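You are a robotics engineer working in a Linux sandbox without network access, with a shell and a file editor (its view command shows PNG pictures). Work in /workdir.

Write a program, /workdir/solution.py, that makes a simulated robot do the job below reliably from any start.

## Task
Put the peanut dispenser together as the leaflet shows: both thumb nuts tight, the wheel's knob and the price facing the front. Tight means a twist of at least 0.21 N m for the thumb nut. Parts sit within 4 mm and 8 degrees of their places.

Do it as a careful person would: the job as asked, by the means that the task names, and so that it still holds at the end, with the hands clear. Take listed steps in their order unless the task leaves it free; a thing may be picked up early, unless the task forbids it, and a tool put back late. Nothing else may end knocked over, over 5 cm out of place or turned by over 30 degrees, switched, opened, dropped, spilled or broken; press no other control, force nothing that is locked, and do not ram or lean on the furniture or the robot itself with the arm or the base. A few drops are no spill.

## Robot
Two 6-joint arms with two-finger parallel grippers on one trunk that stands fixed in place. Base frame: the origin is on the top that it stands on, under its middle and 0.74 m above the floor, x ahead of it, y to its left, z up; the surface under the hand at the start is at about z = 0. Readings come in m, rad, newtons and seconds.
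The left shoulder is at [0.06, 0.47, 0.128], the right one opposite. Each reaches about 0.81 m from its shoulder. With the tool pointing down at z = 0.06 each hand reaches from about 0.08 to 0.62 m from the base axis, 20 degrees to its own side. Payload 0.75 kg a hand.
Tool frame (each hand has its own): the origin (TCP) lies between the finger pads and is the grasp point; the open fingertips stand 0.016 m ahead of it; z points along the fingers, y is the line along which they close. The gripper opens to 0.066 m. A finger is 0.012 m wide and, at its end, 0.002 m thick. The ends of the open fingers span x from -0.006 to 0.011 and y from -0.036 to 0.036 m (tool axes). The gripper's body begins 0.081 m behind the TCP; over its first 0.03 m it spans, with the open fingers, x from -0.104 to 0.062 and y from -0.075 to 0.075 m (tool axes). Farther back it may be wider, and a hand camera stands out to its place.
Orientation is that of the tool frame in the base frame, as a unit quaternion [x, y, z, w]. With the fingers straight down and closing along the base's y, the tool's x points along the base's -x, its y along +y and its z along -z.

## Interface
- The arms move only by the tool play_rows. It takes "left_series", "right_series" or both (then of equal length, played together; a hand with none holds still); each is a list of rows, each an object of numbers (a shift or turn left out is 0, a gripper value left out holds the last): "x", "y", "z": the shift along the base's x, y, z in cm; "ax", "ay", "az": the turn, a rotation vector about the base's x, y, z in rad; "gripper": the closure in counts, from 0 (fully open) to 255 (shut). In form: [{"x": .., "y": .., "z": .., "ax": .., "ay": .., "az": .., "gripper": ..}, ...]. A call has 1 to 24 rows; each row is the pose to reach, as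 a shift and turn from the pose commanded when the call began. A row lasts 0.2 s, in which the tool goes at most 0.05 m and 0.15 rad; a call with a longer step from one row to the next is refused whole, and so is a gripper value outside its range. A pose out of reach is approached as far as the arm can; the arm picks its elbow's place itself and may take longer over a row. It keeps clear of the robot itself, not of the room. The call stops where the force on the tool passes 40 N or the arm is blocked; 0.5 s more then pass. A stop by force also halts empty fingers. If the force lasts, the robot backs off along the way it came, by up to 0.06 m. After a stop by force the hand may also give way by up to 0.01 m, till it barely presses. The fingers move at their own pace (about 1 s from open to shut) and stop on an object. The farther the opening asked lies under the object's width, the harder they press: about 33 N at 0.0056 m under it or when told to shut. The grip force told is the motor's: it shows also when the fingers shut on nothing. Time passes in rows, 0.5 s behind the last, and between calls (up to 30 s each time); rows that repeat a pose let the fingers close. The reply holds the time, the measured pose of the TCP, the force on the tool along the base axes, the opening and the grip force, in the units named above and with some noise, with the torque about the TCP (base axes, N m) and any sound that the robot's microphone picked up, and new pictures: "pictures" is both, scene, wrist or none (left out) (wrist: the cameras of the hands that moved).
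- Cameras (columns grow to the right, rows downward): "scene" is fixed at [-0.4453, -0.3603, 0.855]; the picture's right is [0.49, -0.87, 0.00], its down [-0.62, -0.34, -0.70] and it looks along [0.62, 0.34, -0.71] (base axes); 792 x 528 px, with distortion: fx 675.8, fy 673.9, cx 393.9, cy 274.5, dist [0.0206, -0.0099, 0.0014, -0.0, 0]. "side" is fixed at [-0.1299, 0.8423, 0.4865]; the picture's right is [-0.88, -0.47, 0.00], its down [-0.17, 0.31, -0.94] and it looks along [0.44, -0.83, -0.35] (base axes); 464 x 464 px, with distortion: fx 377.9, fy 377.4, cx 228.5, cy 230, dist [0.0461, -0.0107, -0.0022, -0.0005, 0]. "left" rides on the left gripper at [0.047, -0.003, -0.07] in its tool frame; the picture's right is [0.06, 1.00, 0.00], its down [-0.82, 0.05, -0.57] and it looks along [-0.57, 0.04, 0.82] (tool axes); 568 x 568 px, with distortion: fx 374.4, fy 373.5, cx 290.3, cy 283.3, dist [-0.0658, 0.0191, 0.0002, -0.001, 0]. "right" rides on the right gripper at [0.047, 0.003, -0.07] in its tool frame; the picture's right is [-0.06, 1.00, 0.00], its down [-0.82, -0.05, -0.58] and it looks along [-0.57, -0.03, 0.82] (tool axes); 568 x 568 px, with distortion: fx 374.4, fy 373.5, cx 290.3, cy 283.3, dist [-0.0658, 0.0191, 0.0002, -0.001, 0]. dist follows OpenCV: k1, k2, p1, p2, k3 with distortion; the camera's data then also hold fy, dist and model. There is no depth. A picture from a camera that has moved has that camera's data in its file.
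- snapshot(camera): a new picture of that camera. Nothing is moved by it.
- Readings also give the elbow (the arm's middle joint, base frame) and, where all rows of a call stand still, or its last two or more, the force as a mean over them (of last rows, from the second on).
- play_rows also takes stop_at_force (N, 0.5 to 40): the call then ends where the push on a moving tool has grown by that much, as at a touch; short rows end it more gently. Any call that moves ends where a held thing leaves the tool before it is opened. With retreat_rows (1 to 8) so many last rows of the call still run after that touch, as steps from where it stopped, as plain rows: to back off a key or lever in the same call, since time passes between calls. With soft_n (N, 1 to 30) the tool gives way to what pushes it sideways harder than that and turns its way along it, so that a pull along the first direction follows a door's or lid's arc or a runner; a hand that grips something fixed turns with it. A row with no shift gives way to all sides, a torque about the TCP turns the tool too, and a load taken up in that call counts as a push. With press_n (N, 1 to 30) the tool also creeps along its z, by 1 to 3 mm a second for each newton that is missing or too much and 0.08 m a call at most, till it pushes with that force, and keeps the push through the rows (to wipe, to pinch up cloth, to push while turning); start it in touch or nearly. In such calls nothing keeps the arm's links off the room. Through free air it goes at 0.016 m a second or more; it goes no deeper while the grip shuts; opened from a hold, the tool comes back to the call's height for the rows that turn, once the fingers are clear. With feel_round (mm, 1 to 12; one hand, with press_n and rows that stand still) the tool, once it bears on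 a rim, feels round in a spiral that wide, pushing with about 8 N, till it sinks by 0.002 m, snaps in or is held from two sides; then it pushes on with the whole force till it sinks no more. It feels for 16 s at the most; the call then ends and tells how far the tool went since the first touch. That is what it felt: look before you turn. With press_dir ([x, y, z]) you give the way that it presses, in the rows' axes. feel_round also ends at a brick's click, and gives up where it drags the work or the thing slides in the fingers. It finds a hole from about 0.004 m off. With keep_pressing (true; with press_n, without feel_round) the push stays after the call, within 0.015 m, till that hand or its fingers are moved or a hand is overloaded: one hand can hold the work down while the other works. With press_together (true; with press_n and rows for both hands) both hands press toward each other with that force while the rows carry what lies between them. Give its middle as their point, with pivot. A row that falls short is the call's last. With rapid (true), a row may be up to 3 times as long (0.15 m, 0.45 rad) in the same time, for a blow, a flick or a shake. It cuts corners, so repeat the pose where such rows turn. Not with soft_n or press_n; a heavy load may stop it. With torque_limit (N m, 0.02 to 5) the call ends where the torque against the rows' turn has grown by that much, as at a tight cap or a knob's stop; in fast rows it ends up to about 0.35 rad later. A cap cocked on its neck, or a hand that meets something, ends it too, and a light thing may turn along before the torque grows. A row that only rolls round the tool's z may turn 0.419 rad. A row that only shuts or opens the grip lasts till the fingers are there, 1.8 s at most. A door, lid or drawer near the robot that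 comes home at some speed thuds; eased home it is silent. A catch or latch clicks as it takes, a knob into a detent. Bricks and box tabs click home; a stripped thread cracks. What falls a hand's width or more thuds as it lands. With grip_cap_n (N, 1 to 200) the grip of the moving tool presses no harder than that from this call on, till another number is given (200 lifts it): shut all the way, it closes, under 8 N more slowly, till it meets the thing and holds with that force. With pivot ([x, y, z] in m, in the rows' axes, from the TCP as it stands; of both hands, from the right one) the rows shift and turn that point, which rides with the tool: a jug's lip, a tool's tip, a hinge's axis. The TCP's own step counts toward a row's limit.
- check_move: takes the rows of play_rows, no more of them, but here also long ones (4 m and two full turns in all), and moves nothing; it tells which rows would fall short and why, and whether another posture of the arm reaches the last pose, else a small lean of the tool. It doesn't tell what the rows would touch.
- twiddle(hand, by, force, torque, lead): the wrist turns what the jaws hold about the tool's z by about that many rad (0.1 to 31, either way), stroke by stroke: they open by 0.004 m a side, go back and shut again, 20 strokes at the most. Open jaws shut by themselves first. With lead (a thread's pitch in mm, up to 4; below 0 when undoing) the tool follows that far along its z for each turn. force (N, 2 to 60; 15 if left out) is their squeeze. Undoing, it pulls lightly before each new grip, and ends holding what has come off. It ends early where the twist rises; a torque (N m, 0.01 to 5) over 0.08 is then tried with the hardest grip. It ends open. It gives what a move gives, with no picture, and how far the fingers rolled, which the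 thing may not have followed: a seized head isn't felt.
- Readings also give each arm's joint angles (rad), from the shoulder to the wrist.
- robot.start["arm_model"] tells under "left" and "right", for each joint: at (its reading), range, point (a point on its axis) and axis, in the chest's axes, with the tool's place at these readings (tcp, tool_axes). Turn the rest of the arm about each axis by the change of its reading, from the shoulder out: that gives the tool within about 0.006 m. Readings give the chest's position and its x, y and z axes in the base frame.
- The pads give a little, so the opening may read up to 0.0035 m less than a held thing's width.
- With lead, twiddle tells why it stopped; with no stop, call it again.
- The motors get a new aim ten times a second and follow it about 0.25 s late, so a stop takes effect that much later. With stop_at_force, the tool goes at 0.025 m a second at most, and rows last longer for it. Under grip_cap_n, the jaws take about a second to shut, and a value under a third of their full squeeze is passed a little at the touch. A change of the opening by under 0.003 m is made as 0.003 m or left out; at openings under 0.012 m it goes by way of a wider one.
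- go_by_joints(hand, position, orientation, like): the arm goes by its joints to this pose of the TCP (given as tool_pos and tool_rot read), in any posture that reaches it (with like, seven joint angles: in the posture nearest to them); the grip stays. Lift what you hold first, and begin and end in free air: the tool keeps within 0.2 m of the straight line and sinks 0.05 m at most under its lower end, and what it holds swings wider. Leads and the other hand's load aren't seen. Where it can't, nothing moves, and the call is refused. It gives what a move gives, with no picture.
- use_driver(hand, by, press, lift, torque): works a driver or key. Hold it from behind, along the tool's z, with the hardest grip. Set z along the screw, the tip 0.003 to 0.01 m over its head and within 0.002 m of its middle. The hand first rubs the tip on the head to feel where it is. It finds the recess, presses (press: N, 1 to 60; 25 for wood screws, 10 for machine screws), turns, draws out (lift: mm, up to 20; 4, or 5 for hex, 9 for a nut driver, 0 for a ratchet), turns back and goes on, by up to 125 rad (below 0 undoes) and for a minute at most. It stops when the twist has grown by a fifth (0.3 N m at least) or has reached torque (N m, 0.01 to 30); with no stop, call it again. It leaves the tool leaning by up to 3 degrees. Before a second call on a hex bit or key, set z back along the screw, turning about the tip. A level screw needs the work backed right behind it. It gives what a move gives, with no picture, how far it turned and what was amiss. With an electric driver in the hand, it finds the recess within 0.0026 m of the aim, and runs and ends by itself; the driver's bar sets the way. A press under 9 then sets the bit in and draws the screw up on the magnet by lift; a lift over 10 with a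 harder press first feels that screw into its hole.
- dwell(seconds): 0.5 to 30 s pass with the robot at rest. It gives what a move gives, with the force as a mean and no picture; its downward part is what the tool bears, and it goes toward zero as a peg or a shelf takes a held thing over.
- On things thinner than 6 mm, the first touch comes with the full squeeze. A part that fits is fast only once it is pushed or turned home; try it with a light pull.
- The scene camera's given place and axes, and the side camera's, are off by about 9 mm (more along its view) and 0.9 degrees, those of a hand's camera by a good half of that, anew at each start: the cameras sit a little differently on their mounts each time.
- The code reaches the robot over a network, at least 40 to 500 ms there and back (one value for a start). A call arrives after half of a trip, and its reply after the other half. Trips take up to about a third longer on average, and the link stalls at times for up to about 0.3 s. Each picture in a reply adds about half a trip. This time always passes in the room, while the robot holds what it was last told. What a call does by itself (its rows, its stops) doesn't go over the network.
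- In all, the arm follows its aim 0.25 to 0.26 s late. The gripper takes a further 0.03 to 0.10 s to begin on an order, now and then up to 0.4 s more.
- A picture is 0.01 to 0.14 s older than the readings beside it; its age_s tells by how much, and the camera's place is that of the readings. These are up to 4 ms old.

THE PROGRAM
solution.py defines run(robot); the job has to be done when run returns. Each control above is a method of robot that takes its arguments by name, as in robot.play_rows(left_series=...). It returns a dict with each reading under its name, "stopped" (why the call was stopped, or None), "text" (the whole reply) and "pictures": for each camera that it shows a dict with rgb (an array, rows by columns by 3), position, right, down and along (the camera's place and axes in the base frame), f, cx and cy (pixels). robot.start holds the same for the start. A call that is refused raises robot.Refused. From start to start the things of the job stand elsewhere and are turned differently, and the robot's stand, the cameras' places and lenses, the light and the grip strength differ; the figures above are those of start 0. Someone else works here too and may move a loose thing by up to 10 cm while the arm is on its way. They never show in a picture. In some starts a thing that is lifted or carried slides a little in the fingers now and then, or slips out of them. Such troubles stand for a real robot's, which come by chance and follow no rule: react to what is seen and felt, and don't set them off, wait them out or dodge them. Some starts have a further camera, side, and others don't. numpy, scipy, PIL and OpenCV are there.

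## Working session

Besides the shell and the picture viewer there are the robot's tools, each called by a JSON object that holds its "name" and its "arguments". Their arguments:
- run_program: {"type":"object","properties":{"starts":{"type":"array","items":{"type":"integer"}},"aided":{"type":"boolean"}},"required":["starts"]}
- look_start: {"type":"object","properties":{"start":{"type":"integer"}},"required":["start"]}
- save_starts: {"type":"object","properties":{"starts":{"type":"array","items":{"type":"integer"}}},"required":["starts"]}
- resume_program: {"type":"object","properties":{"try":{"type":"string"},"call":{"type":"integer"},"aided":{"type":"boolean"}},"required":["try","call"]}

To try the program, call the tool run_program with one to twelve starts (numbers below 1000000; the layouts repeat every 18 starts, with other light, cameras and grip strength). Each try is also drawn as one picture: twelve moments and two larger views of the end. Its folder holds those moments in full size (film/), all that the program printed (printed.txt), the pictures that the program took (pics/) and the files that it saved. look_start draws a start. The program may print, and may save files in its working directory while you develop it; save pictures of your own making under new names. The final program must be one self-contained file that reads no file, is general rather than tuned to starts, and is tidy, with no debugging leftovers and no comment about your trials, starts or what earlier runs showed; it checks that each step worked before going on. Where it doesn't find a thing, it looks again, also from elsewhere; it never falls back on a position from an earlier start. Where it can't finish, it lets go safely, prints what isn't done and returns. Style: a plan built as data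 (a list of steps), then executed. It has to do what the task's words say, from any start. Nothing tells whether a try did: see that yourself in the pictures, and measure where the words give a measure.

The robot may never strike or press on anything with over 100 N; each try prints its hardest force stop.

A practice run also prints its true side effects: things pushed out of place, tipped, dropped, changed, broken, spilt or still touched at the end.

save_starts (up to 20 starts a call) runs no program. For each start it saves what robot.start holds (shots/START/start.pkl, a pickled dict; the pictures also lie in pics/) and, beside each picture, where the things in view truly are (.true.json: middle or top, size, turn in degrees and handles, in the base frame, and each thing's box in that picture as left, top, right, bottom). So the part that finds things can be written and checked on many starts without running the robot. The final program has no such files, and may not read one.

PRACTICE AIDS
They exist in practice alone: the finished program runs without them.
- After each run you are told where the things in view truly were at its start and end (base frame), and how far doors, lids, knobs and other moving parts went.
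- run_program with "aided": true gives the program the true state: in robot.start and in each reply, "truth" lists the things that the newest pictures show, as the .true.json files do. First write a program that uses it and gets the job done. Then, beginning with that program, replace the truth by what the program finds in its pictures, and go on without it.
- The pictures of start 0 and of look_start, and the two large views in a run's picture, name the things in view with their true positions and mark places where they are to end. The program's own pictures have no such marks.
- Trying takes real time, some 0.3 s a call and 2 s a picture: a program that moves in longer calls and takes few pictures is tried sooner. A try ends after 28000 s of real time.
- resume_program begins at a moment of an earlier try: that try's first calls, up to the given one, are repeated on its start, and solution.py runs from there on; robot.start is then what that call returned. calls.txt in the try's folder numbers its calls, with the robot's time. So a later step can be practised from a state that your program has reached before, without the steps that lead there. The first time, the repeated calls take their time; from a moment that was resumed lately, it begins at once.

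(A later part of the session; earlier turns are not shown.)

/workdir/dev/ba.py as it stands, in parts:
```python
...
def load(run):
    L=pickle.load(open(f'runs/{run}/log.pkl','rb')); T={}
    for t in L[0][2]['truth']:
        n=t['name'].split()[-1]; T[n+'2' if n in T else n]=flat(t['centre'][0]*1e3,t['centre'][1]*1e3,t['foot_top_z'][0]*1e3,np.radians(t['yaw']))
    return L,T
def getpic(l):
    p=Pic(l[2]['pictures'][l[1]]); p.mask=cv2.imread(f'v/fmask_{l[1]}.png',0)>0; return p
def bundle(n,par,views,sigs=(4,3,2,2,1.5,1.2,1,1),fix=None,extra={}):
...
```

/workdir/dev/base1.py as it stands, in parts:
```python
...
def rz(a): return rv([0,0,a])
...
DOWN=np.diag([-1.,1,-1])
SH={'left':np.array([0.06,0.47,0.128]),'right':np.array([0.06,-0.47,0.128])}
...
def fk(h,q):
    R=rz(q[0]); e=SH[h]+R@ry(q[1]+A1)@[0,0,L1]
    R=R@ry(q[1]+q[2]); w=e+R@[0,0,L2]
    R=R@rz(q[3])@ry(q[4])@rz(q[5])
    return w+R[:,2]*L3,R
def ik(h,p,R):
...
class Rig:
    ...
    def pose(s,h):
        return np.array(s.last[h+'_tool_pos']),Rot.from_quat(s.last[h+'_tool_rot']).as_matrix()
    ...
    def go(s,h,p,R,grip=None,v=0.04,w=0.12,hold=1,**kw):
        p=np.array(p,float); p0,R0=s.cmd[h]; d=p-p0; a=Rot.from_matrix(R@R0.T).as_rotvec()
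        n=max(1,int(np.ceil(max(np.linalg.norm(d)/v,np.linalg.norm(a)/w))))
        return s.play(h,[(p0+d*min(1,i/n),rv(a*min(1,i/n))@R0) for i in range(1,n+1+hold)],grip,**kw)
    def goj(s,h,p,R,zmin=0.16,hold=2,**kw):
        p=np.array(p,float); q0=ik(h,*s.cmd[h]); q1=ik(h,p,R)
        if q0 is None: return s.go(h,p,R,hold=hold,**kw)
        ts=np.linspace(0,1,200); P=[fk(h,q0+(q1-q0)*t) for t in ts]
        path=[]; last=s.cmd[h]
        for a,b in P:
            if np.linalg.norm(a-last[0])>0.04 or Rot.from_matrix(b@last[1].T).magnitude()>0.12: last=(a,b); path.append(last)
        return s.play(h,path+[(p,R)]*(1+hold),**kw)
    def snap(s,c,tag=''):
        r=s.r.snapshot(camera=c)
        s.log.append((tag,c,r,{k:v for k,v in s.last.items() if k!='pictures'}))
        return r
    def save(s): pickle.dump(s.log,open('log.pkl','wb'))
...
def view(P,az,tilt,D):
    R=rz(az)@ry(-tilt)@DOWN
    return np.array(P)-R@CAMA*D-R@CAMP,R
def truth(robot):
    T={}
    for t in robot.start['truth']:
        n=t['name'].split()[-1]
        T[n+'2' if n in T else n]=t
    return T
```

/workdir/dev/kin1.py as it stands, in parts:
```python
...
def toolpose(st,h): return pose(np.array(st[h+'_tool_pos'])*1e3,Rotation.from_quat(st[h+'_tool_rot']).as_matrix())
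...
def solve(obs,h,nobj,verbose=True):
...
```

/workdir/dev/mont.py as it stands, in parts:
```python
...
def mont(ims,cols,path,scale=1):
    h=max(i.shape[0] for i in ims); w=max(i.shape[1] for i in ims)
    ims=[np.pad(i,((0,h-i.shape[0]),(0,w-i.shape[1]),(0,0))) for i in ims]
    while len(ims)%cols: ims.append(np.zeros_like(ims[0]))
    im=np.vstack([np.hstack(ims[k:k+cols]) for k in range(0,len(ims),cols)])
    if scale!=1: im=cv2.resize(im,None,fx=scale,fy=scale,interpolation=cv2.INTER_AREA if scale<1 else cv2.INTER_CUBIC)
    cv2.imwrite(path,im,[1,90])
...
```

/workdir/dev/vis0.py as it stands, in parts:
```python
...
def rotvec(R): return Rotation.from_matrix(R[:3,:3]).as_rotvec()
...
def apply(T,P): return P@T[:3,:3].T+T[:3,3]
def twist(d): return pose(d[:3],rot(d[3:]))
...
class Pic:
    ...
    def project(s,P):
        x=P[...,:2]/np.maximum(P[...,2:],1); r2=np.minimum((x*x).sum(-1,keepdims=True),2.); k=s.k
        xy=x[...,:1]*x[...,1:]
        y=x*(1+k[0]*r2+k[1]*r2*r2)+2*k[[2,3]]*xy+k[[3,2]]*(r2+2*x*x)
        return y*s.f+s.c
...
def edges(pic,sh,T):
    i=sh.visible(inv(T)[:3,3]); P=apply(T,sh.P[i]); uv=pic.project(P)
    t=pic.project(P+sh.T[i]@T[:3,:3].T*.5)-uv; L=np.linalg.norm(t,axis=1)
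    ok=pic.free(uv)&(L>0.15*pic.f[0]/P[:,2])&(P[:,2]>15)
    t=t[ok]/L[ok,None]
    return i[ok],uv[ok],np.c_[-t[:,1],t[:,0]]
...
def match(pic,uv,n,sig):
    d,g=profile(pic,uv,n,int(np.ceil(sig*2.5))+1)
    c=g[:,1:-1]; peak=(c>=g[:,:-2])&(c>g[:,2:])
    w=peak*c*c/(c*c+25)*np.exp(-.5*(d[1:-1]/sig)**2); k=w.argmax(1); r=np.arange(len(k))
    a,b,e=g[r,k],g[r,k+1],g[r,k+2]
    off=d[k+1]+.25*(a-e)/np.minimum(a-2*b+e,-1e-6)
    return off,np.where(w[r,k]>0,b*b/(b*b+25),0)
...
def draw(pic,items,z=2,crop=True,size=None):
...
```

```bash
cd /workdir; cat > dev/e3.py <<'EOF'
def run(robot):
    g=Rig(robot); T=truth(robot); F=np.array(T['foot']['centre']); F[2]=0.04
    t0=time.time()
    # fingers
    for h in('left','right'):
        for c in (0,60,128,190,255,0):
            g.go(h,*g.cmd[h],grip=c,hold=6,quiet=True); g.snap(h,'fing'); print(h,c,g.last[h+'_width'],g.last[h+'_grip_force'])
    # steps
    h='right'; a0=np.arctan2(F[1]-SH[h][1],F[0]-SH[h][0])
    p,R=view(F,np.radians(90),0,0.23); g.goj(h,p,R,hold=3); q0=ik(h,p,R)
    for j in range(6):
        out=[]; st=(0.002,0.002,0.003,0.004,0.004,0.004)[j]
        for k in [2,4,5,6,7,8,7,6,5,4,3,2,1,0,-1,-2,-3,-4,-2,0]:
            q=q0.copy(); q[j]+=k*st; g.go(h,*fk(h,q),hold=0,quiet=True); qm=ik(h,*g.pose(h))
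            out.append((k*st*1000,(qm-q0)[j]*1000))
            if k in(8,-4) : g.snap(h,'step')
        print('joint',j,' '.join('%.0f:%.1f'%o for o in out),'rest',np.round((qm-q0)*1000,1))
    print('time',time.time()-t0)
    # close foot views
    for off,az,tilt,D in (((0,0,0),60,-33,.2),((0,0,0),0,-15,.2),((0,0.03,0),0,0,.19),((0,-0.03,0),0,0,.19),((-0.05,0.06,-0.02),0,0,.15),((-0.05,0.06,-0.02),60,-20,.19),((0,0,0),0,25,.2),((0,0,0),0,45,.23),((0,0,0),90,40,.26),((0,0,0),150,25,.23),((0,0,0),-30,20,.23)):
        p,R=view(F+off,np.radians(az),np.radians(tilt),D)
        if ik(h,p,R) is None: print('skip',az,tilt); continue
        up=p.copy(); up[2]=max(p[2],0.15)
        if ik(h,up,R) is None: up=p
        g.goj(h,up,R,hold=0,quiet=True); g.go(h,p,R,hold=2); g.snap(h,'foot'); g.go(h,up,R,hold=0,quiet=True)
    # look at the left hand
    g.goj('right',*view([0.25,0.05,0.27],np.radians(75),np.radians(55),0.3))
    for az in (-90,-60,-15,30,75):
        g.goj('left',[0.25,0.08,0.2],rz(np.radians(az))@DOWN); g.snap('right','hand')
    print('time',time.time()-t0)
    g.save()
EOF
cat dev/base1.py dev/e3.py > solution.py
```

```text
(no output)
```

{"name": "run_program", "arguments": {"starts": [2,20], "aided": true}}

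```text
start 2: the program ran to its end; ended at 238 s after 209 calls; force stops 0; side effects: none; picture: runs/005_start2/film.png
truly, at the start (base frame, m): catch dish middle [0.373, 0.137, 0.009], turned 62.0 degrees; measuring cup middle [0.176, -0.228, 0.02], turned -8.0 degrees; dispenser bridge middle [0.207, 0.197, 0.022], turned -86.0 degrees; price plate middle [0.277, 0.202, 0.03], turned -86.0 degrees; dispenser spout middle [0.495, -0.169, 0.021], turned -108.0 degrees; wheel housing middle [0.159, -0.349, 0.025], turned -160.0 degrees; paddle wheel middle [0.267, -0.267, 0.017], turned -104.0 degrees; clear hopper middle [0.34, -0.401, 0.054], turned 112.0 degrees; hopper lid middle [0.213, -0.526, 0.017], turned -106.0 degrees; thumb nut middle [0.098, -0.009, 0.008], turned -58.0 degrees; thumb nut middle [0.178, -0.093, 0.008], turned 2.0 degrees; peanut case middle [0.555, -0.41, 0.065], turned -95.0 degrees; drying board middle [0.229, 0.198, 0.009], turned -86.0 degrees; dispenser leaflet middle [0.595, 0.152, 0.133], turned -87.0 degrees; dispenser foot middle [0.28, -0.08, 0.054], turned -90.0 degrees
truly, at the end (base frame, m): catch dish middle [0.373, 0.137, 0.009], turned 62.0 degrees; measuring cup middle [0.176, -0.228, 0.02], turned -8.0 degrees; dispenser bridge middle [0.207, 0.197, 0.022], turned -86.0 degrees; price plate middle [0.277, 0.202, 0.03], turned -86.0 degrees; dispenser spout middle [0.495, -0.169, 0.021], turned -108.0 degrees; wheel housing middle [0.159, -0.349, 0.025], turned -160.0 degrees; paddle wheel middle [0.267, -0.267, 0.017], turned -104.0 degrees; clear hopper middle [0.34, -0.401, 0.054], turned 112.0 degrees; hopper lid middle [0.213, -0.526, 0.017], turned -106.0 degrees; thumb nut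 middle [0.098, -0.009, 0.008], turned -58.0 degrees; thumb nut middle [0.178, -0.093, 0.008], turned 2.0 degrees; drying board middle [0.229, 0.198, 0.009], turned -86.0 degrees; dispenser foot middle [0.28, -0.08, 0.054], turned -90.0 degrees; dispenser leaflet middle [0.595, 0.152, 0.133], turned -87.0 degrees
:-9.8 0:-6.8 rest [ -8.4   5.8  -6.8   8.7   3.8 -15.9]
joint 3 8:11.0 16:23.5 20:25.5 24:25.5 28:33.9 32:33.9 28:33.9 24:31.6 20:31.9 16:29.9 12:27.5 8:25.5 4:13.4 0:13.4 -4:13.4 -8:1.2 -12:1.2 -16:-0.8 -8:-0.8 0:1.2 rest [ -8.5   4.7  -3.    1.2   6.3 -11.6]
joint 4 8:7.8 16:15.2 20:22.9 24:22.8 28:31.4 32:31.4 28:31.4 24:31.4 20:24.7 16:24.4 12:22.6 8:23.2 4:18.7 0:7.4 -4:7.4 -8:5.5 -12:1.1 -16:-4.6 -8:-4.4 0:0.0 rest [-11.    1.9   0.6  10.7   0.  -16.2]
joint 5 8:-7.3 16:-3.7 20:5.1 24:8.1 28:10.4 32:10.4 28:10.3 24:10.5 20:15.4 16:2.6 12:2.6 8:-6.9 4:-6.9 0:-12.2 -4:-12.4 -8:-16.7 -12:-16.7 -16:-22.0 -8:-22.9 0:-19.4 rest [ -9.9   2.3  -0.3  11.3   4.4 -19.4]
time 120.04166269302368
skip 60 -33
right to [ 0.239 -0.08   0.148] err mm [ 1.5 -3.4  1.2] deg [-0.8 -0.5 -0. ] F [-2.0, -3.9, 1.2] w 0.0655 t 164.0
right to [ 0.218 -0.05   0.126] err mm [ 1.3 -2.   3. ] deg [-0.6 -0.5 -0.1] F [0.7, 2.6, 3.5] w 0.0655 t 168.1
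right to [ 0.218 -0.11   0.126] err mm [-0.3 -1.   3.4] deg [-0.7 -0.5 -0.1] F [0.5, 3.1, 2.9] w 0.0655 t 172.1
right to [ 0.191 -0.02   0.073] err mm [ 0.4 -1.7  2.4] deg [-0.6 -0.6  0.2] F [0.7, 2.2, 4.0] w 0.0655 t 176.4
right to [ 0.215 -0.045  0.122] err mm [ 0.8 -0.5  3. ] deg [ 0.3 -0.4  0.2] F [0.6, 1.9, 3.8] w 0.0655 t 182.1
right to [ 0.179 -0.08   0.096] err mm [ 1.2 -0.7  3.6] deg [-0.6 -0.5  0.2] F [-0.4, 0.8, 3.7] w 0.0655 t 188.0
right to [ 0.136 -0.08   0.064] err mm [ 0.9 -1.9  2.7] deg [-0.4 -0.6  0.1] F [-0.7, 1.7, 3.3] w 0.0655 t 192.7
right to [ 0.28  -0.25   0.084] err mm [ 1.7 -1.6  4.5] deg [0.5 0.2 0.5] F [1.4, -0.6, 3.3] w 0.0655 t 200.8
right to [ 0.39  -0.144  0.111] err mm [ 1.7 -1.5  3.2] deg [ 0.   1.1 -0.1] F [2.4, 1.5, 4.1] w 0.0655 t 206.3
right to [ 0.176 -0.02   0.122] err mm [ 0.3 -1.5  3.1] deg [-1.1 -0.6  0.3] F [-0.3, 2.0, 4.2] w 0.0655 t 215.6
right to [ 0.194 -0.158  0.268] err mm [1.  0.4 0.3] deg [-0.   0.2  0.1] F [3.5, 5.5, 4.1] w 0.0655 t 221.9
left to [0.25 0.08 0.2 ] err mm [ 0.2  3.6 -1.2] deg [-0.   0.6  0.3] F [-4.4, 9.4, -4.6] w 0.0659 t 225.7
left to [0.25 0.08 0.2 ] err mm [ 0.7  2.4 -1.6] deg [ 0.3  0.1 -0.1] F [-3.7, 8.1, -4.5] w 0.0659 t 228.4
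left to [0.25 0.08 0.2 ] err mm [ 0.3  2.2 -1.6] deg [ 0.9 -0.3 -0.2] F [-5.7, 9.8, -4.5] w 0.0659 t 231.3
left to [0.25 0.08 0.2 ] err mm [ 0.1  2.  -1.7] deg [ 1.5 -0.2 -0.3] F [-3.2, 7.2, -3.7] w 0.0659 t 234.3
left to [0.25 0.08 0.2 ] err mm [-0.7  1.5 -1.4] deg [ 2.1  0.3 -0.5] F [-2.2, 4.2, -2.0] w 0.0659 t 237.2
time 180.2052183151245

start 20: the program ran to its end; ended at 236 s after 209 calls; force stops 0; side effects: none; picture: runs/005_start20/film.png
truly, at the start (base frame, m): catch dish middle [0.373, 0.137, 0.009], turned 62.0 degrees; measuring cup middle [0.176, -0.228, 0.02], turned -8.0 degrees; dispenser bridge middle [0.207, 0.197, 0.022], turned -86.0 degrees; price plate middle [0.277, 0.202, 0.03], turned -86.0 degrees; dispenser spout middle [0.495, -0.169, 0.021], turned -108.0 degrees; wheel housing middle [0.159, -0.349, 0.025], turned -160.0 degrees; paddle wheel middle [0.267, -0.267, 0.017], turned -104.0 degrees; clear hopper middle [0.34, -0.401, 0.054], turned 112.0 degrees; hopper lid middle [0.213, -0.526, 0.017], turned -106.0 degrees; thumb nut middle [0.098, -0.009, 0.008], turned -58.0 degrees; thumb nut middle [0.178, -0.093, 0.008], turned 2.0 degrees; dispenser foot middle [0.28, -0.08, 0.054], turned -90.0 degrees; peanut case middle [0.555, -0.41, 0.065], turned -95.0 degrees; drying board middle [0.229, 0.198, 0.009], turned -86.0 degrees; dispenser leaflet middle [0.595, 0.152, 0.133], turned -87.0 degrees
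truly, at the end (base frame, m): catch dish middle [0.373, 0.137, 0.009], turned 62.0 degrees; measuring cup middle [0.176, -0.228, 0.02], turned -8.0 degrees; dispenser bridge middle [0.207, 0.197, 0.022], turned -86.0 degrees; price plate middle [0.277, 0.202, 0.03], turned -86.0 degrees; dispenser spout middle [0.495, -0.169, 0.021], turned -108.0 degrees; wheel housing middle [0.159, -0.349, 0.025], turned -160.0 degrees; paddle wheel middle [0.267, -0.267, 0.017], turned -104.0 degrees; clear hopper middle [0.365, -0.449, 0.051], turned 93.0 degrees; hopper lid middle [0.213, -0.526, 0.017], turned -106.0 degrees; thumb nut middle [0.098, -0.009, 0.008], turned -58.0 degrees; thumb nut middle [0.178, -0.093, 0.008], turned 2.0 degrees; drying board middle [0.229, 0.198, 0.009], turned -86.0 degrees; dispenser foot middle [0.28, -0.08, 0.054], turned -90.0 degrees; dispenser leaflet middle [0.595, 0.152, 0.133], turned -87.0 degrees; peanut case middle [0.555, -0.41, 0.065], turned -95.0 degrees
8.1   0.5   4.1  56.8]
joint 3 8:2.8 16:4.8 20:8.9 24:17.6 28:19.6 32:21.6 28:23.3 24:23.3 20:23.3 16:23.6 12:17.0 8:15.0 4:11.2 0:6.9 -4:4.8 -8:0.8 -12:-1.2 -16:-3.8 -8:-5.9 0:-3.8 rest [-77.2  -9.1  -2.8  -3.8   0.3  55.2]
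joint 4 8:7.8 16:14.4 20:14.4 24:14.4 28:18.7 32:24.2 28:24.7 24:25.3 20:26.1 16:26.4 12:18.2 8:16.0 4:6.1 0:6.4 -4:-1.0 -8:-3.0 -12:-2.9 -16:-6.4 -8:-11.8 0:-6.6 rest [-76.6 -10.6  -3.8   5.1  -6.6  54. ]
joint 5 8:53.4 16:53.3 20:56.1 24:60.5 28:59.4 32:59.6 28:62.4 24:63.7 20:63.7 16:63.7 12:63.7 8:63.9 4:64.1 0:63.7 -4:63.3 -8:62.3 -12:62.3 -16:62.1 -8:59.2 0:60.3 rest [-76.2 -13.   -1.4   3.6  -2.3  60.3]
time 127.89212393760681
skip 60 -33
right to [ 0.239 -0.08   0.148] err mm [ 27.3 -47.7   6.1] deg [ 8.6 -7.6 42.9] F [-3.5, -9.8, -1.5] w 0.066 t 163.7
right to [ 0.218 -0.05   0.126] err mm [ 47.3 -74.    9.1] deg [ 3.3  6.2 44.1] F [0.5, 1.1, 4.4] w 0.066 t 167.4
right to [ 0.218 -0.11   0.126] err mm [ 45.3 -72.9  -1.1] deg [ 3.5  6.3 44.4] F [1.6, 0.6, 4.6] w 0.066 t 171.3
right to [ 0.191 -0.02   0.073] err mm [ 53.5 -96.9   1.9] deg [ 3.8  6.  45.6] F [-0.1, 3.4, 5.8] w 0.0655 t 175.5
right to [ 0.215 -0.045  0.122] err mm [ 34.9 -74.3   0.2] deg [ 15.1  -5.2 -15.4] F [1.6, 1.0, 4.2] w 0.066 t 179.4
right to [ 0.179 -0.08   0.096] err mm [ 31.4 -74.1  -9.7] deg [ 12.3 -15.7  -8. ] F [-0.2, 0.6, 4.6] w 0.066 t 185.5
right to [ 0.136 -0.08   0.064] err mm [ 32.3 -72.3  -8.8] deg [ 14.5 -15.7  -3.1] F [-2.3, 1.7, 3.7] w 0.066 t 190.4
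right to [ 0.28  -0.25   0.084] err mm [ 32.6 -70.3  -3.1] deg [15.9 13.5 -3.9] F [-1.5, 0.0, 12.3] w 0.066 t 198.5
right to [ 0.39  -0.144  0.111] err mm [ 31.  -74.2  -8.9] deg [-3.5 20.5 -8.2] F [1.5, 2.0, 3.3] w 0.066 t 204.1
right to [ 0.176 -0.02   0.122] err mm [ 30.1 -72.2  -9.8] deg [  2.  -19.4  -9.1] F [-0.2, 0.9, 3.6] w 0.066 t 213.3
right to [ 0.194 -0.158  0.268] err mm [ 32.3 -71.8 -11.2] deg [18.6 10.8 -0.7] F [3.9, 3.2, 2.5] w 0.066 t 219.5
left to [0.25 0.08 0.2 ] err mm [ 0.  -1.1 -2.5] deg [1.1 2.  0.2] F [5.8, -11.8, 3.8] w 0.066 t 223.5
left to [0.25 0.08 0.2 ] err mm [-0.2 -0.1 -1.8] deg [ 0.4  1.6 -0.5] F [2.5, -3.7, -1.1] w 0.066 t 226.1
left to [0.25 0.08 0.2 ] err mm [ 1.  -0.1 -2. ] deg [ 0.3  0.7 -0.1] F [4.0, -8.6, 1.1] w 0.066 t 229.1
left to [0.25 0.08 0.2 ] err mm [-0.3  0.8 -1.9] deg [ 0.9 -0.1 -0.1] F [1.3, -1.2, -2.9] w 0.066 t 232.0
left to [0.25 0.08 0.2 ] err mm [-0.3  2.6  1.1] deg [ 1.4 -0.5 -0.1] F [-3.1, 7.4, -5.2] w 0.066 t 235.0
time 189.7255663871765
```

```bash
cd /workdir; ls runs; cat runs/005*/printed.txt | cut -c1-330; grep -E "joint|time" runs/006*/printed.txt
```

```text
002_start2
003_start2
004_start2
005_start2
005_start20
left 0 0.0659 0.1
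left 60 0.05 0.2
left 128 0.0331 0.0
left 190 0.0169 0.1
left 255 0.0 25.8
left 0 0.0659 0.0
right 0 0.0659 0.1
right 60 0.05 0.0
right 128 0.0331 0.0
right 190 0.0169 0.1
right 255 0.0 25.9
right 0 0.0655 0.0
right to [ 0.28  -0.165  0.158] err mm [-0.2 -3.9 -1. ] deg [ 0.2  0.6 -0.2] F [-3.2, -4.6, 0.7] w 0.0655 t 38.1
joint 0 4:-6.1 8:0.9 10:3.5 12:3.9 14:5.4 16:6.8 14:6.8 12:6.9 10:6.9 8:5.5 6:3.9 4:-1.3 2:-2.4 0:-6.4 -2:-6.9 -4:-8.8 -6:-9.1 -8:-9.9 -4:-9.6 0:-8.9 rest [ -8.9  -1.1   1.7   9.    4.2 -13.6]
joint 1 4:-0.1 8:3.9 10:4.2 12:4.6 14:7.0 16:7.1 14:8.8 12:8.8 10:8.3 8:8.0 6:9.1 4:9.4 2:9.1 0:7.8 -2:8.2 -4:8.2 -6:9.1 -8:7.8 -4:6.7 0:6.4 rest [ -7.4   6.4  -0.8   7.6   3.4 -11.9]
joint 2 6:-1.2 12:1.2 15:9.2 18:13.2 21:18.2 24:20.2 21:18.9 18:20.0 15:19.0 12:10.9 9:11.6 6:10.6 3:6.5 0:7.3 -3:-0.6 -6:-4.7 -9:-5.0 -12:-8.6 -6:-9.8 0:-6.8 rest [ -8.4   5.8  -6.8   8.7   3.8 -15.9]
joint 3 8:11.0 16:23.5 20:25.5 24:25.5 28:33.9 32:33.9 28:33.9 24:31.6 20:31.9 16:29.9 12:27.5 8:25.5 4:13.4 0:13.4 -4:13.4 -8:1.2 -12:1.2 -16:-0.8 -8:-0.8 0:1.2 rest [ -8.5   4.7  -3.    1.2   6.3 -11.6]
joint 4 8:7.8 16:15.2 20:22.9 24:22.8 28:31.4 32:31.4 28:31.4 24:31.4 20:24.7 16:24.4 12:22.6 8:23.2 4:18.7 0:7.4 -4:7.4 -8:5.5 -12:1.1 -16:-4.6 -8:-4.4 0:0.0 rest [-11.    1.9   0.6  10.7   0.  -16.2]
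joint 5 8:-7.3 16:-3.7 20:5.1 24:8.1 28:10.4 32:10.4 28:10.3 24:10.5 20:15.4 16:2.6 12:2.6 8:-6.9 4:-6.9 0:-12.2 -4:-12.4 -8:-16.7 -12:-16.7 -16:-22.0 -8:-22.9 0:-19.4 rest [ -9.9   2.3  -0.3  11.3   4.4 -19.4]
time 120.04166269302368
skip 60 -33
right to [ 0.239 -0.08   0.148] err mm [ 1.5 -3.4  1.2] deg [-0.8 -0.5 -0. ] F [-2.0, -3.9, 1.2] w 0.0655 t 164.0
right to [ 0.218 -0.05   0.126] err mm [ 1.3 -2.   3. ] deg [-0.6 -0.5 -0.1] F [0.7, 2.6, 3.5] w 0.0655 t 168.1
right to [ 0.218 -0.11   0.126] err mm [-0.3 -1.   3.4] deg [-0.7 -0.5 -0.1] F [0.5, 3.1, 2.9] w 0.0655 t 172.1
right to [ 0.191 -0.02   0.073] err mm [ 0.4 -1.7  2.4] deg [-0.6 -0.6  0.2] F [0.7, 2.2, 4.0] w 0.0655 t 176.4
right to [ 0.215 -0.045  0.122] err mm [ 0.8 -0.5  3. ] deg [ 0.3 -0.4  0.2] F [0.6, 1.9, 3.8] w 0.0655 t 182.1
right to [ 0.179 -0.08   0.096] err mm [ 1.2 -0.7  3.6] deg [-0.6 -0.5  0.2] F [-0.4, 0.8, 3.7] w 0.0655 t 188.0
right to [ 0.136 -0.08   0.064] err mm [ 0.9 -1.9  2.7] deg [-0.4 -0.6  0.1] F [-0.7, 1.7, 3.3] w 0.0655 t 192.7
right to [ 0.28  -0.25   0.084] err mm [ 1.7 -1.6  4.5] deg [0.5 0.2 0.5] F [1.4, -0.6, 3.3] w 0.0655 t 200.8
right to [ 0.39  -0.144  0.111] err mm [ 1.7 -1.5  3.2] deg [ 0.   1.1 -0.1] F [2.4, 1.5, 4.1] w 0.0655 t 206.3
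right to [ 0.176 -0.02   0.122] err mm [ 0.3 -1.5  3.1] deg [-1.1 -0.6  0.3] F [-0.3, 2.0, 4.2] w 0.0655 t 215.6
right to [ 0.194 -0.158  0.268] err mm [1.  0.4 0.3] deg [-0.   0.2  0.1] F [3.5, 5.5, 4.1] w 0.0655 t 221.9
left to [0.25 0.08 0.2 ] err mm [ 0.2  3.6 -1.2] deg [-0.   0.6  0.3] F [-4.4, 9.4, -4.6] w 0.0659 t 225.7
left to [0.25 0.08 0.2 ] err mm [ 0.7  2.4 -1.6] deg [ 0.3  0.1 -0.1] F [-3.7, 8.1, -4.5] w 0.0659 t 228.4
left to [0.25 0.08 0.2 ] err mm [ 0.3  2.2 -1.6] deg [ 0.9 -0.3 -0.2] F [-5.7, 9.8, -4.5] w 0.0659 t 231.3
left to [0.25 0.08 0.2 ] err mm [ 0.1  2.  -1.7] deg [ 1.5 -0.2 -0.3] F [-3.2, 7.2, -3.7] w 0.0659 t 234.3
left to [0.25 0.08 0.2 ] err mm [-0.7  1.5 -1.4] deg [ 2.1  0.3 -0.5] F [-2.2, 4.2, -2.0] w 0.0659 t 237.2
time 180.2052183151245
left 0 0.066 0.1
left 60 0.0499 0.1
left 128 0.0329 0.1
left 190 0.017 0.1
left 255 0.0 26.1
left 0 0.066 0.0
right 0 0.066 0.0
right 60 0.0499 0.0
right 128 0.0329 0.0
right 190 0.017 0.0
right 255 0.0 25.9
right 0 0.066 0.1
right to [ 0.28  -0.165  0.158] err mm [ 22.3 -19.8   3.8] deg [ 0.4  0.1 -7.9] F [5.1, -12.5, 3.8] w 0.066 t 38.5
joint 0 4:-82.0 8:-81.9 10:-80.4 12:-80.2 14:-80.0 16:-80.7 14:-80.4 12:-80.2 10:-80.0 8:-79.8 6:-79.5 4:-78.4 2:-78.3 0:-78.3 -2:-78.1 -4:-77.9 -6:-77.8 -8:-77.8 -4:-77.6 0:-77.6 rest [-77.6 -10.2  -2.    2.5   1.7  53.5]
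joint 1 4:-9.8 8:-9.3 10:-8.5 12:-8.2 14:-7.7 16:-7.8 14:-7.0 12:-7.0 10:-6.5 8:-5.5 6:-4.8 4:-4.9 2:-4.6 0:-4.7 -2:-4.7 -4:-4.8 -6:-6.0 -8:-6.1 -4:-6.4 0:-6.1 rest [-78.2  -6.1  -5.6   4.9   2.9  55.2]
joint 2 6:-3.9 12:-3.4 15:0.2 18:1.0 21:2.4 24:6.5 21:7.4 18:7.2 15:8.9 12:6.6 9:5.5 6:4.9 3:6.2 0:5.0 -3:0.6 -6:-6.1 -9:-7.8 -12:-6.8 -6:-7.8 0:-8.1 rest [-77.6  -6.3  -8.1   0.5   4.1  56.8]
joint 3 8:2.8 16:4.8 20:8.9 24:17.6 28:19.6 32:21.6 28:23.3 24:23.3 20:23.3 16:23.6 12:17.0 8:15.0 4:11.2 0:6.9 -4:4.8 -8:0.8 -12:-1.2 -16:-3.8 -8:-5.9 0:-3.8 rest [-77.2  -9.1  -2.8  -3.8   0.3  55.2]
joint 4 8:7.8 16:14.4 20:14.4 24:14.4 28:18.7 32:24.2 28:24.7 24:25.3 20:26.1 16:26.4 12:18.2 8:16.0 4:6.1 0:6.4 -4:-1.0 -8:-3.0 -12:-2.9 -16:-6.4 -8:-11.8 0:-6.6 rest [-76.6 -10.6  -3.8   5.1  -6.6  54. ]
joint 5 8:53.4 16:53.3 20:56.1 24:60.5 28:59.4 32:59.6 28:62.4 24:63.7 20:63.7 16:63.7 12:63.7 8:63.9 4:64.1 0:63.7 -4:63.3 -8:62.3 -12:62.3 -16:62.1 -8:59.2 0:60.3 rest [-76.2 -13.   -1.4   3.6  -2.3  60.3]
time 127.89212393760681
skip 60 -33
right to [ 0.239 -0.08   0.148] err mm [ 27.3 -47.7   6.1] deg [ 8.6 -7.6 42.9] F [-3.5, -9.8, -1.5] w 0.066 t 163.7
right to [ 0.218 -0.05   0.126] err mm [ 47.3 -74.    9.1] deg [ 3.3  6.2 44.1] F [0.5, 1.1, 4.4] w 0.066 t 167.4
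right to [ 0.218 -0.11   0.126] err mm [ 45.3 -72.9  -1.1] deg [ 3.5  6.3 44.4] F [1.6, 0.6, 4.6] w 0.066 t 171.3
right to [ 0.191 -0.02   0.073] err mm [ 53.5 -96.9   1.9] deg [ 3.8  6.  45.6] F [-0.1, 3.4, 5.8] w 0.0655 t 175.5
right to [ 0.215 -0.045  0.122] err mm [ 34.9 -74.3   0.2] deg [ 15.1  -5.2 -15.4] F [1.6, 1.0, 4.2] w 0.066 t 179.4
right to [ 0.179 -0.08   0.096] err mm [ 31.4 -74.1  -9.7] deg [ 12.3 -15.7  -8. ] F [-0.2, 0.6, 4.6] w 0.066 t 185.5
right to [ 0.136 -0.08   0.064] err mm [ 32.3 -72.3  -8.8] deg [ 14.5 -15.7  -3.1] F [-2.3, 1.7, 3.7] w 0.066 t 190.4
right to [ 0.28  -0.25   0.084] err mm [ 32.6 -70.3  -3.1] deg [15.9 13.5 -3.9] F [-1.5, 0.0, 12.3] w 0.066 t 198.5
right to [ 0.39  -0.144  0.111] err mm [ 31.  -74.2  -8.9] deg [-3.5 20.5 -8.2] F [1.5, 2.0, 3.3] w 0.066 t 204.1
right to [ 0.176 -0.02   0.122] err mm [ 30.1 -72.2  -9.8] deg [  2.  -19.4  -9.1] F [-0.2, 0.9, 3.6] w 0.066 t 213.3
right to [ 0.194 -0.158  0.268] err mm [ 32.3 -71.8 -11.2] deg [18.6 10.8 -0.7] F [3.9, 3.2, 2.5] w 0.066 t 219.5
left to [0.25 0.08 0.2 ] err mm [ 0.  -1.1 -2.5] deg [1.1 2.  0.2] F [5.8, -11.8, 3.8] w 0.066 t 223.5
left to [0.25 0.08 0.2 ] err mm [-0.2 -0.1 -1.8] deg [ 0.4  1.6 -0.5] F [2.5, -3.7, -1.1] w 0.066 t 226.1
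left to [0.25 0.08 0.2 ] err mm [ 1.  -0.1 -2. ] deg [ 0.3  0.7 -0.1] F [4.0, -8.6, 1.1] w 0.066 t 229.1
left to [0.25 0.08 0.2 ] err mm [-0.3  0.8 -1.9] deg [ 0.9 -0.1 -0.1] F [1.3, -1.2, -2.9] w 0.066 t 232.0
left to [0.25 0.08 0.2 ] err mm [-0.3  2.6  1.1] deg [ 1.4 -0.5 -0.1] F [-3.1, 7.4, -5.2] w 0.066 t 235.0
time 189.7255663871765grep: runs/006*/printed.txt: No such file or directory
```

```bash
cd /workdir; python3 - <<'EOF'
import pickle
L=pickle.load(open('runs/005_start20/log.pkl','rb'))
for i in (0,13,14,25,26,27): 
    st=L[i][3] or L[i][2]
    print(i,st['left_tool_pos'],st['right_tool_pos'],st['right_joint angles'],[x for x in st['text'].split('\n') if not x.startswith(('left_','right_','chest'))])
EOF
```

```text
0 [0.2886, -0.0075, 0.2164] [0.3954, -0.4702, 0.2121] [-0.002, -0.07, 0.0, 1.705, 0.0, 1.52, -0.005] ['time_s: 0.0']
13 [0.2781, -0.0101, 0.2117] [0.3025, -0.184, 0.1622] [0.866, 0.068, 0.0, 1.71, 0.003, 1.356, -0.572] ['time_s: 44.3', "right joints allow a turn about the tool's z of: [3.665, -2.269]"]
14 [0.2779, -0.0093, 0.2124] [0.3025, -0.1829, 0.1627] [0.867, 0.068, 0.0, 1.707, 0.003, 1.356, -0.571] ['time_s: 56.4', "right joints allow a turn about the tool's z of: [3.665, -2.269]"]
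25 [0.2873, -0.0062, 0.2156] [0.2661, -0.1277, 0.1543] [0.976, 0.199, 0.0, 1.564, 0.105, 1.445, 0.197] ['time_s: 163.7', "right joints allow a turn about the tool's z of: [2.793, -3.142]"]
26 [0.2893, -0.0056, 0.2161] [0.2652, -0.124, 0.1347] [0.983, 0.216, 0.0, 1.609, 0.11, 1.375, 0.187] ['time_s: 167.4', "right joints allow a turn about the tool's z of: [2.793, -3.142]", 'the right wrist leant on something, up to 6 N']
27 [0.2896, -0.0059, 0.2174] [0.2632, -0.1829, 0.1245] [0.895, 0.073, 0.0, 1.838, 0.108, 1.299, 0.086] ['time_s: 171.3', "right joints allow a turn about the tool's z of: [2.967, -3.142]"]
```

View /workdir/runs/005_start20/film.png

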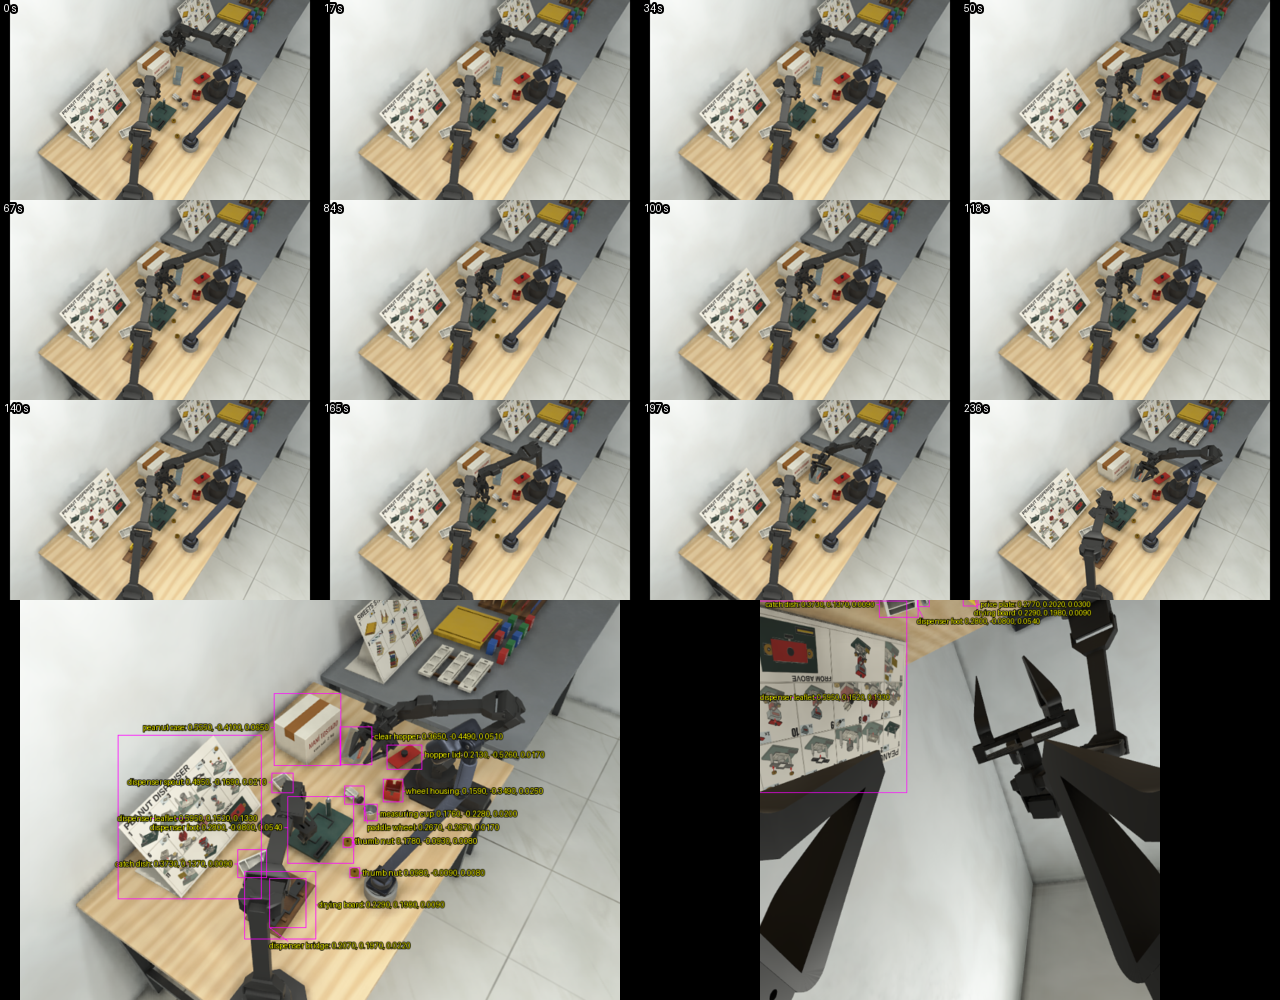

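```bash
cd /workdir; python3 - <<'EOF'
import sys; sys.path.insert(0,'dev')
from kin1 import *
L,TR=load('005_start2')
print([(i,l[0]) for i,l in enumerate(L)][24:])
ims=[]
for l in L:
    if l[0]=='hand':
        pic=getpic(l); im=(255*(pic.rgb[...,::-1]/255.)**.5).astype(np.uint8); im=cv2.resize(im,None,fx=2,fy=2,interpolation=cv2.INTER_CUBIC)
        T=inv(pic.T)@toolpose(l[3],'left')
        for P,c in ((np.array([(x,0,z) for x in range(-100,101,20) for z in range(-200,21,20)],float),(0,0,255)),):
            if len(ims) in (0,4): 
              for u,p in zip(pic.project(apply(T,P)),P): cv2.circle(im,tuple((u*2).astype(int).tolist()),2 if p[0] and p[2] else 3,c if p[0] and p[2] else (255,0,0),-1)
            if len(ims) in (2,3):
              P=P[:,[1,0,2]]
              for u,p in zip(pic.project(apply(T,P)),P): cv2.circle(im,tuple((u*2).astype(int).tolist()),2 if p[1] and p[2] else 3,(0,150,0) if p[1] and p[2] else (255,0,0),-1)
        ims.append(cv2.rotate(im,cv2.ROTATE_180)[200:900,300:860]); print(inv(T)[:3,3])
mont(ims,3,'v/a.jpg')
EOF
```

```text
[(24, 'step'), (25, 'foot'), (26, 'foot'), (27, 'foot'), (28, 'foot'), (29, 'foot'), (30, 'foot'), (31, 'foot'), (32, 'foot'), (33, 'foot'), (34, 'foot'), (35, 'hand'), (36, 'hand'), (37, 'hand'), (38, 'hand'), (39, 'hand')]
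[-322.15  -81.32  -69.89]
[-238.92 -228.86  -72.54]
[  -8.14 -329.74  -76.2 ]
[ 226.31 -238.61  -79.13]
[327.51  -9.64 -81.53]
```

View /workdir/v/a.jpg

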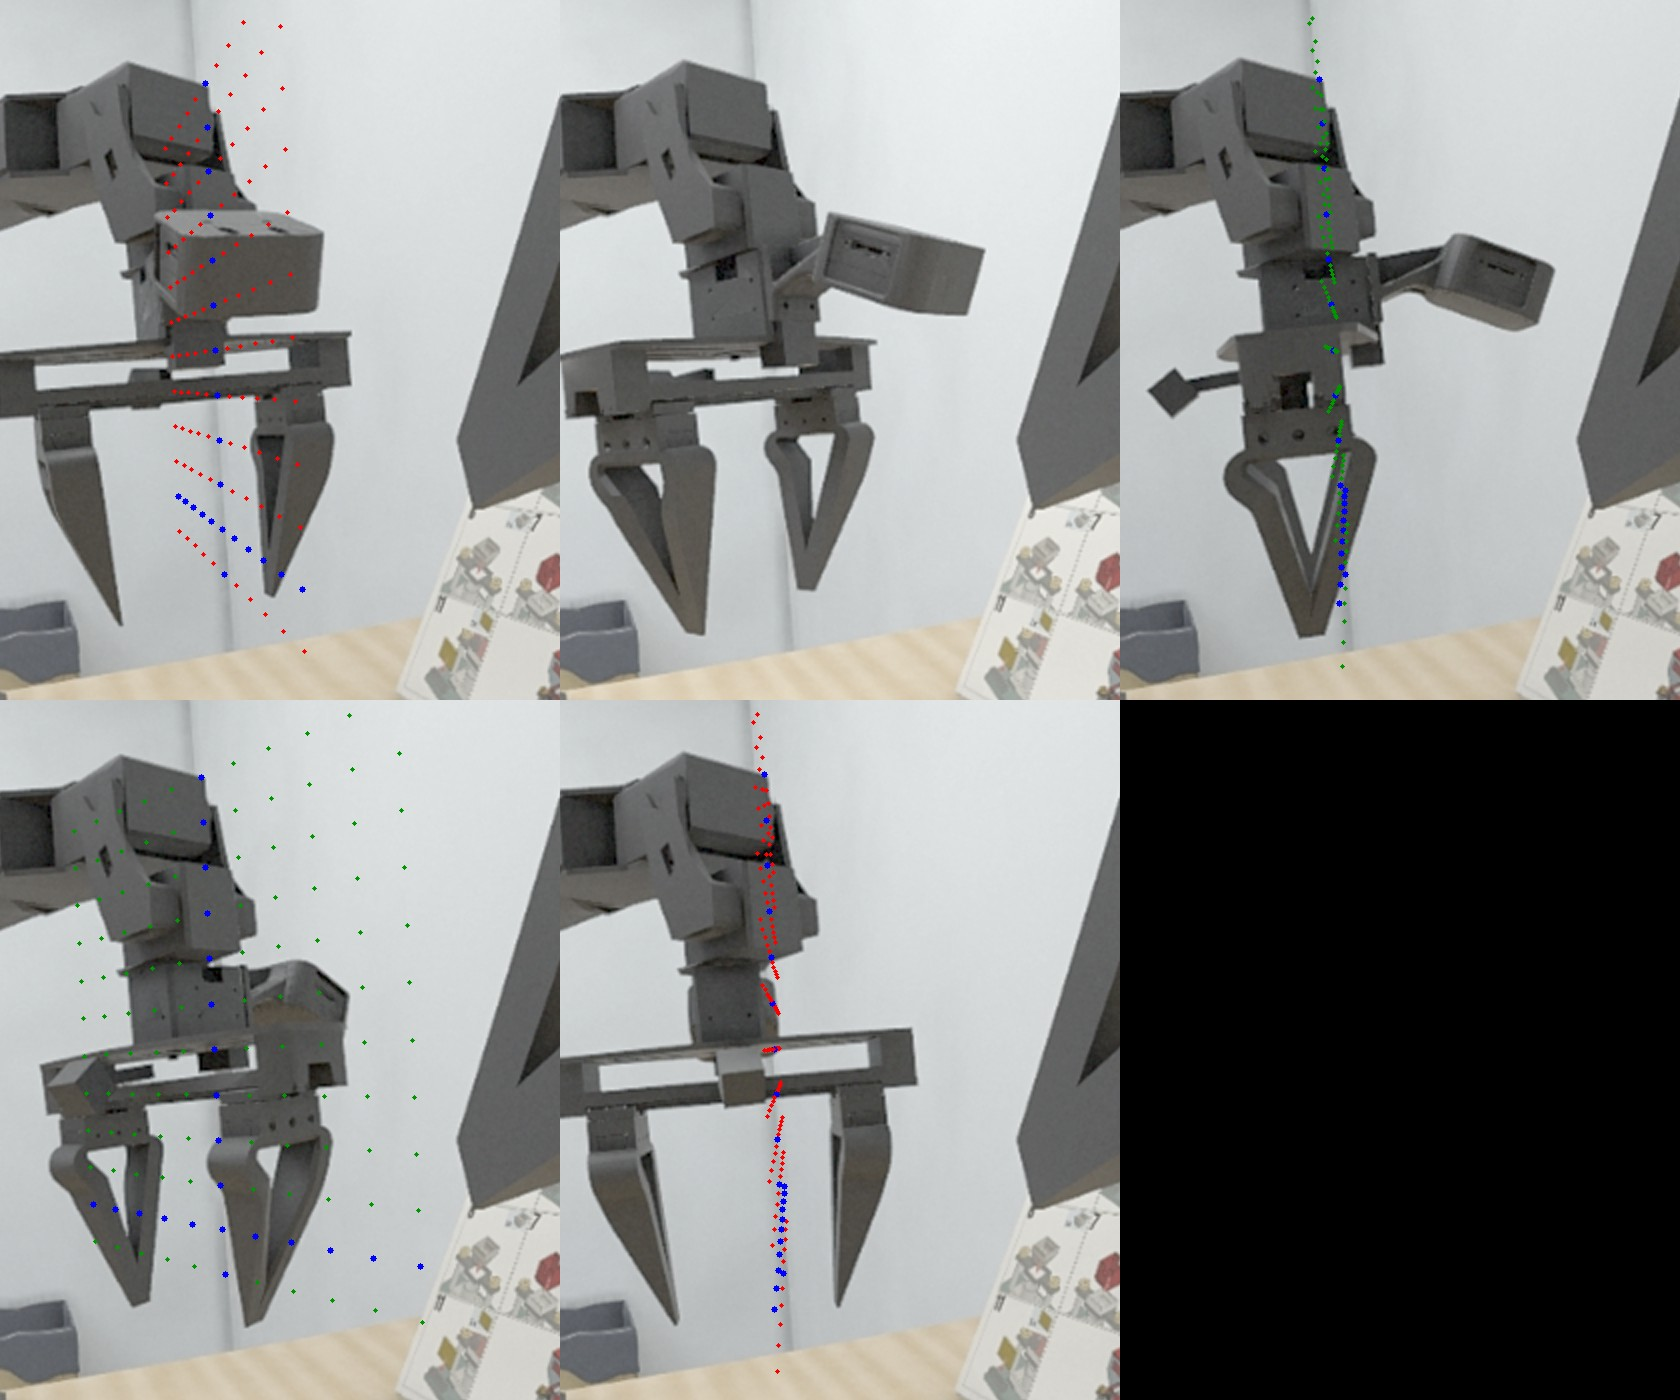

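```bash
cd /workdir; cat > dev/fing1.py <<'EOF'
import sys; sys.path.insert(0,'dev')
from kin1 import *
def verts(p,w):
    x0,x1,g,t,xA,xB,yi,xC,yo=p; out=[]
    for s in(-1,1):
        out.append(np.array([(x0,g,16),(x1,g,16),(x1,g+t,16),(xA,yi,-40),(xB,yi,-40),(xC,yo,-40)])*[1,s,1]+[0,s*w/2,0])
    return out
def pts(p,w):
    P=[];T=[]
    for V in verts(p,w):
        for a,b,n in((0,3,30),(0,1,8),(2,5,30)):
            f=np.linspace(.15,.85,n) if n==8 else np.linspace(.03,.75,n)
            P.append(V[a]+(V[b]-V[a])*f[:,None]); T.append(np.tile((V[b]-V[a])/np.linalg.norm(V[b]-V[a]),(n,1)))
    return np.concatenate(P),np.concatenate(T)
class Sh:
    def __init__(s,p,w): s.P,s.T=pts(p,w)
    def visible(s,e): return np.arange(len(s.P))
p=np.array([-6,6,0,2,-22,25,5,25,22.])
groups=[]
for run in('005_start2','005_start20'):
    L,_=load(run)
    for h in('left','right'):
        ls=[l for l in L if l[0]=='fing' and l[1]==h][:4]
        pic=Pic(ls[0][2]['pictures'][h]); groups.append([inv(pic.T)@toolpose(ls[0][3],h),[(Pic(l[2]['pictures'][h]),l[3][h+'_width']*1e3) for l in ls]])
for i in range(0,18):
    d=pickle.load(open(f'shots/{i}/start.pkl','rb'))
    for h in('left','right'):
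        pic=Pic(d['pictures'][h]); groups.append([inv(pic.T)@toolpose(d,h),[(pic,d[h+'_width']*1e3)]])
G0=[g[0] for g in groups]
def tips(pic):
    m=cv2.GaussianBlur(pic.rgb.max(2),(0,0),1)<70; n,lab=cv2.connectedComponents(m.astype(np.uint8)); return m
for g in groups:
    pic,w=g[1][0]; sh=Sh(p,w); T=g[0]
    d=tips(pic).astype(np.float32); best=None
    i,uv,n=edges(pic,sh,T)
    cands=np.array([(x,y,z) for x in np.arange(-12,12.1,1) for y in np.arange(-12,12.1,1) for z in np.arange(-12,12.1,2)])
    cen=np.array([pic.project(apply(T,np.array([10,np.sign(q[1])*45,-25.]))) for q in sh.P[i]]); n=n*np.sign(((cen-uv)*n).sum(1))[:,None]
    U=pic.project(apply(T,sh.P[i])[None]+cands[:,None]); f=lambda u:cv2.remap(d,u[...,0].astype(np.float32),u[...,1].astype(np.float32),1)
    S=sum((f(U+n*k)-f(U-n*k)).mean(1) for k in(3,8)); g[0]=pose(cands[S.argmax()])@T
free=[0,1,3,4,6,7,8]
for sig in(10,8,6,4,3,2,1.5,1,1):
    obs=[]
    for T,vs in groups:
        o=[]
        for pic,w in vs:
            i,uv,n=edges(pic,Sh(p,w),T); off,wt=match(pic,uv,n,sig); o.append((i,uv+off[:,None]*n,n,wt))
        obs.append(o)
    for it in range(3):
        N=9+6*len(groups); H=np.zeros((N,N)); b=np.zeros(N); H[range(9),range(9)]=[1,1,1e6,1e6,.01,1e6,.01,.01,.01]; sc=[]
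        for k,((T,vs),o) in enumerate(zip(groups,obs)):
            ix=np.r_[:9,9+6*k+np.arange(6)]; e=inv(G0[k])@T; pr=np.array([1/25]*3+[1/.01**2]*3)*.1
            H[ix[9:],ix[9:]]+=pr; b[ix[9:]]-=pr*np.r_[e[:3,3],rotvec(e)]
            for (pic,w),(i,tgt,n,wt) in zip(vs,o):
                P0=pts(p,w)[0][i]; D=np.array([(pts(p+.01*e,w)[0][i]-P0)/.01 for e in np.eye(9)])
                P=apply(T,P0); r=((tgt-pic.project(P))*n).sum(1); a=np.c_[n,-(n*P[:,:2]).sum(1)/P[:,2]]*pic.f[0]/P[:,2:]@T[:3,:3]
                J=np.c_[(D*a).sum(2).T,a,np.cross(P0,a)]; W=wt/(1+(r/(.5*sig))**2); H[np.ix_(ix,ix)]+=J.T@(J*W[:,None]); b[ix]+=J.T@(W*r); sc.append((wt*np.exp(-.5*(r/.8)**2)).mean())
        d=np.linalg.solve(H,b); p=p+d[:9]
        for k,g in enumerate(groups): g[0]=g[0]@twist(d[9+6*k:][:6])
print(p,np.round(sc,2))
E=np.array([np.r_[(g0@inv(g[0]))[:3,3],np.degrees(rotvec(g0@inv(g[0])))] for g0,g in zip(G0,groups)])
print(E[:4],E.mean(0),E.std(0))
print(np.array([inv(g[0])[:3,3] for g in groups]).std(0),np.array([inv(g)[:3,3] for g in G0]).std(0))
mont([draw(pic,[(Sh(p,w),groups[1][0])],z=2,crop=False)[:850] for pic,w in groups[1][1][::3]],2,'v/a.jpg',.7)
EOF
python3 dev/fing1.py
```

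```text
[ -2.03   7.83   0.     2.   -21.94  25.     5.56  19.5   25.66] [0.94 0.96 0.94 0.9  0.95 0.98 0.86 0.94 0.24 0.28 0.28 0.37 0.98 0.98 0.98 0.95 0.8  0.97 0.54 0.97 0.98 0.98 0.99 0.98 0.55 0.96 0.94 0.95 0.97 0.96 0.99 0.95 0.97
 0.99 0.96 0.98 0.98 0.97 0.78 0.97 0.98 0.98 0.88 0.98 0.91 0.95 0.99 0.98 0.97 0.98 0.98 0.99]
[[  1.67  -7.06  -1.31   0.59   0.15   0.26]
 [ -5.77   1.11   1.8   -0.37  -0.52  -0.33]
 [ -7.31  12.95   7.9    4.86   3.38  -1.03]
 [  1.37   4.09 -11.97  -0.23  -0.32   0.29]] [-0.45  0.66 -0.29 -0.07  0.   -0.05] [4.03 4.1  5.93 0.86 0.95 0.55]
[4.88 4.88 5.11] [0.44 2.85 0.38]
```

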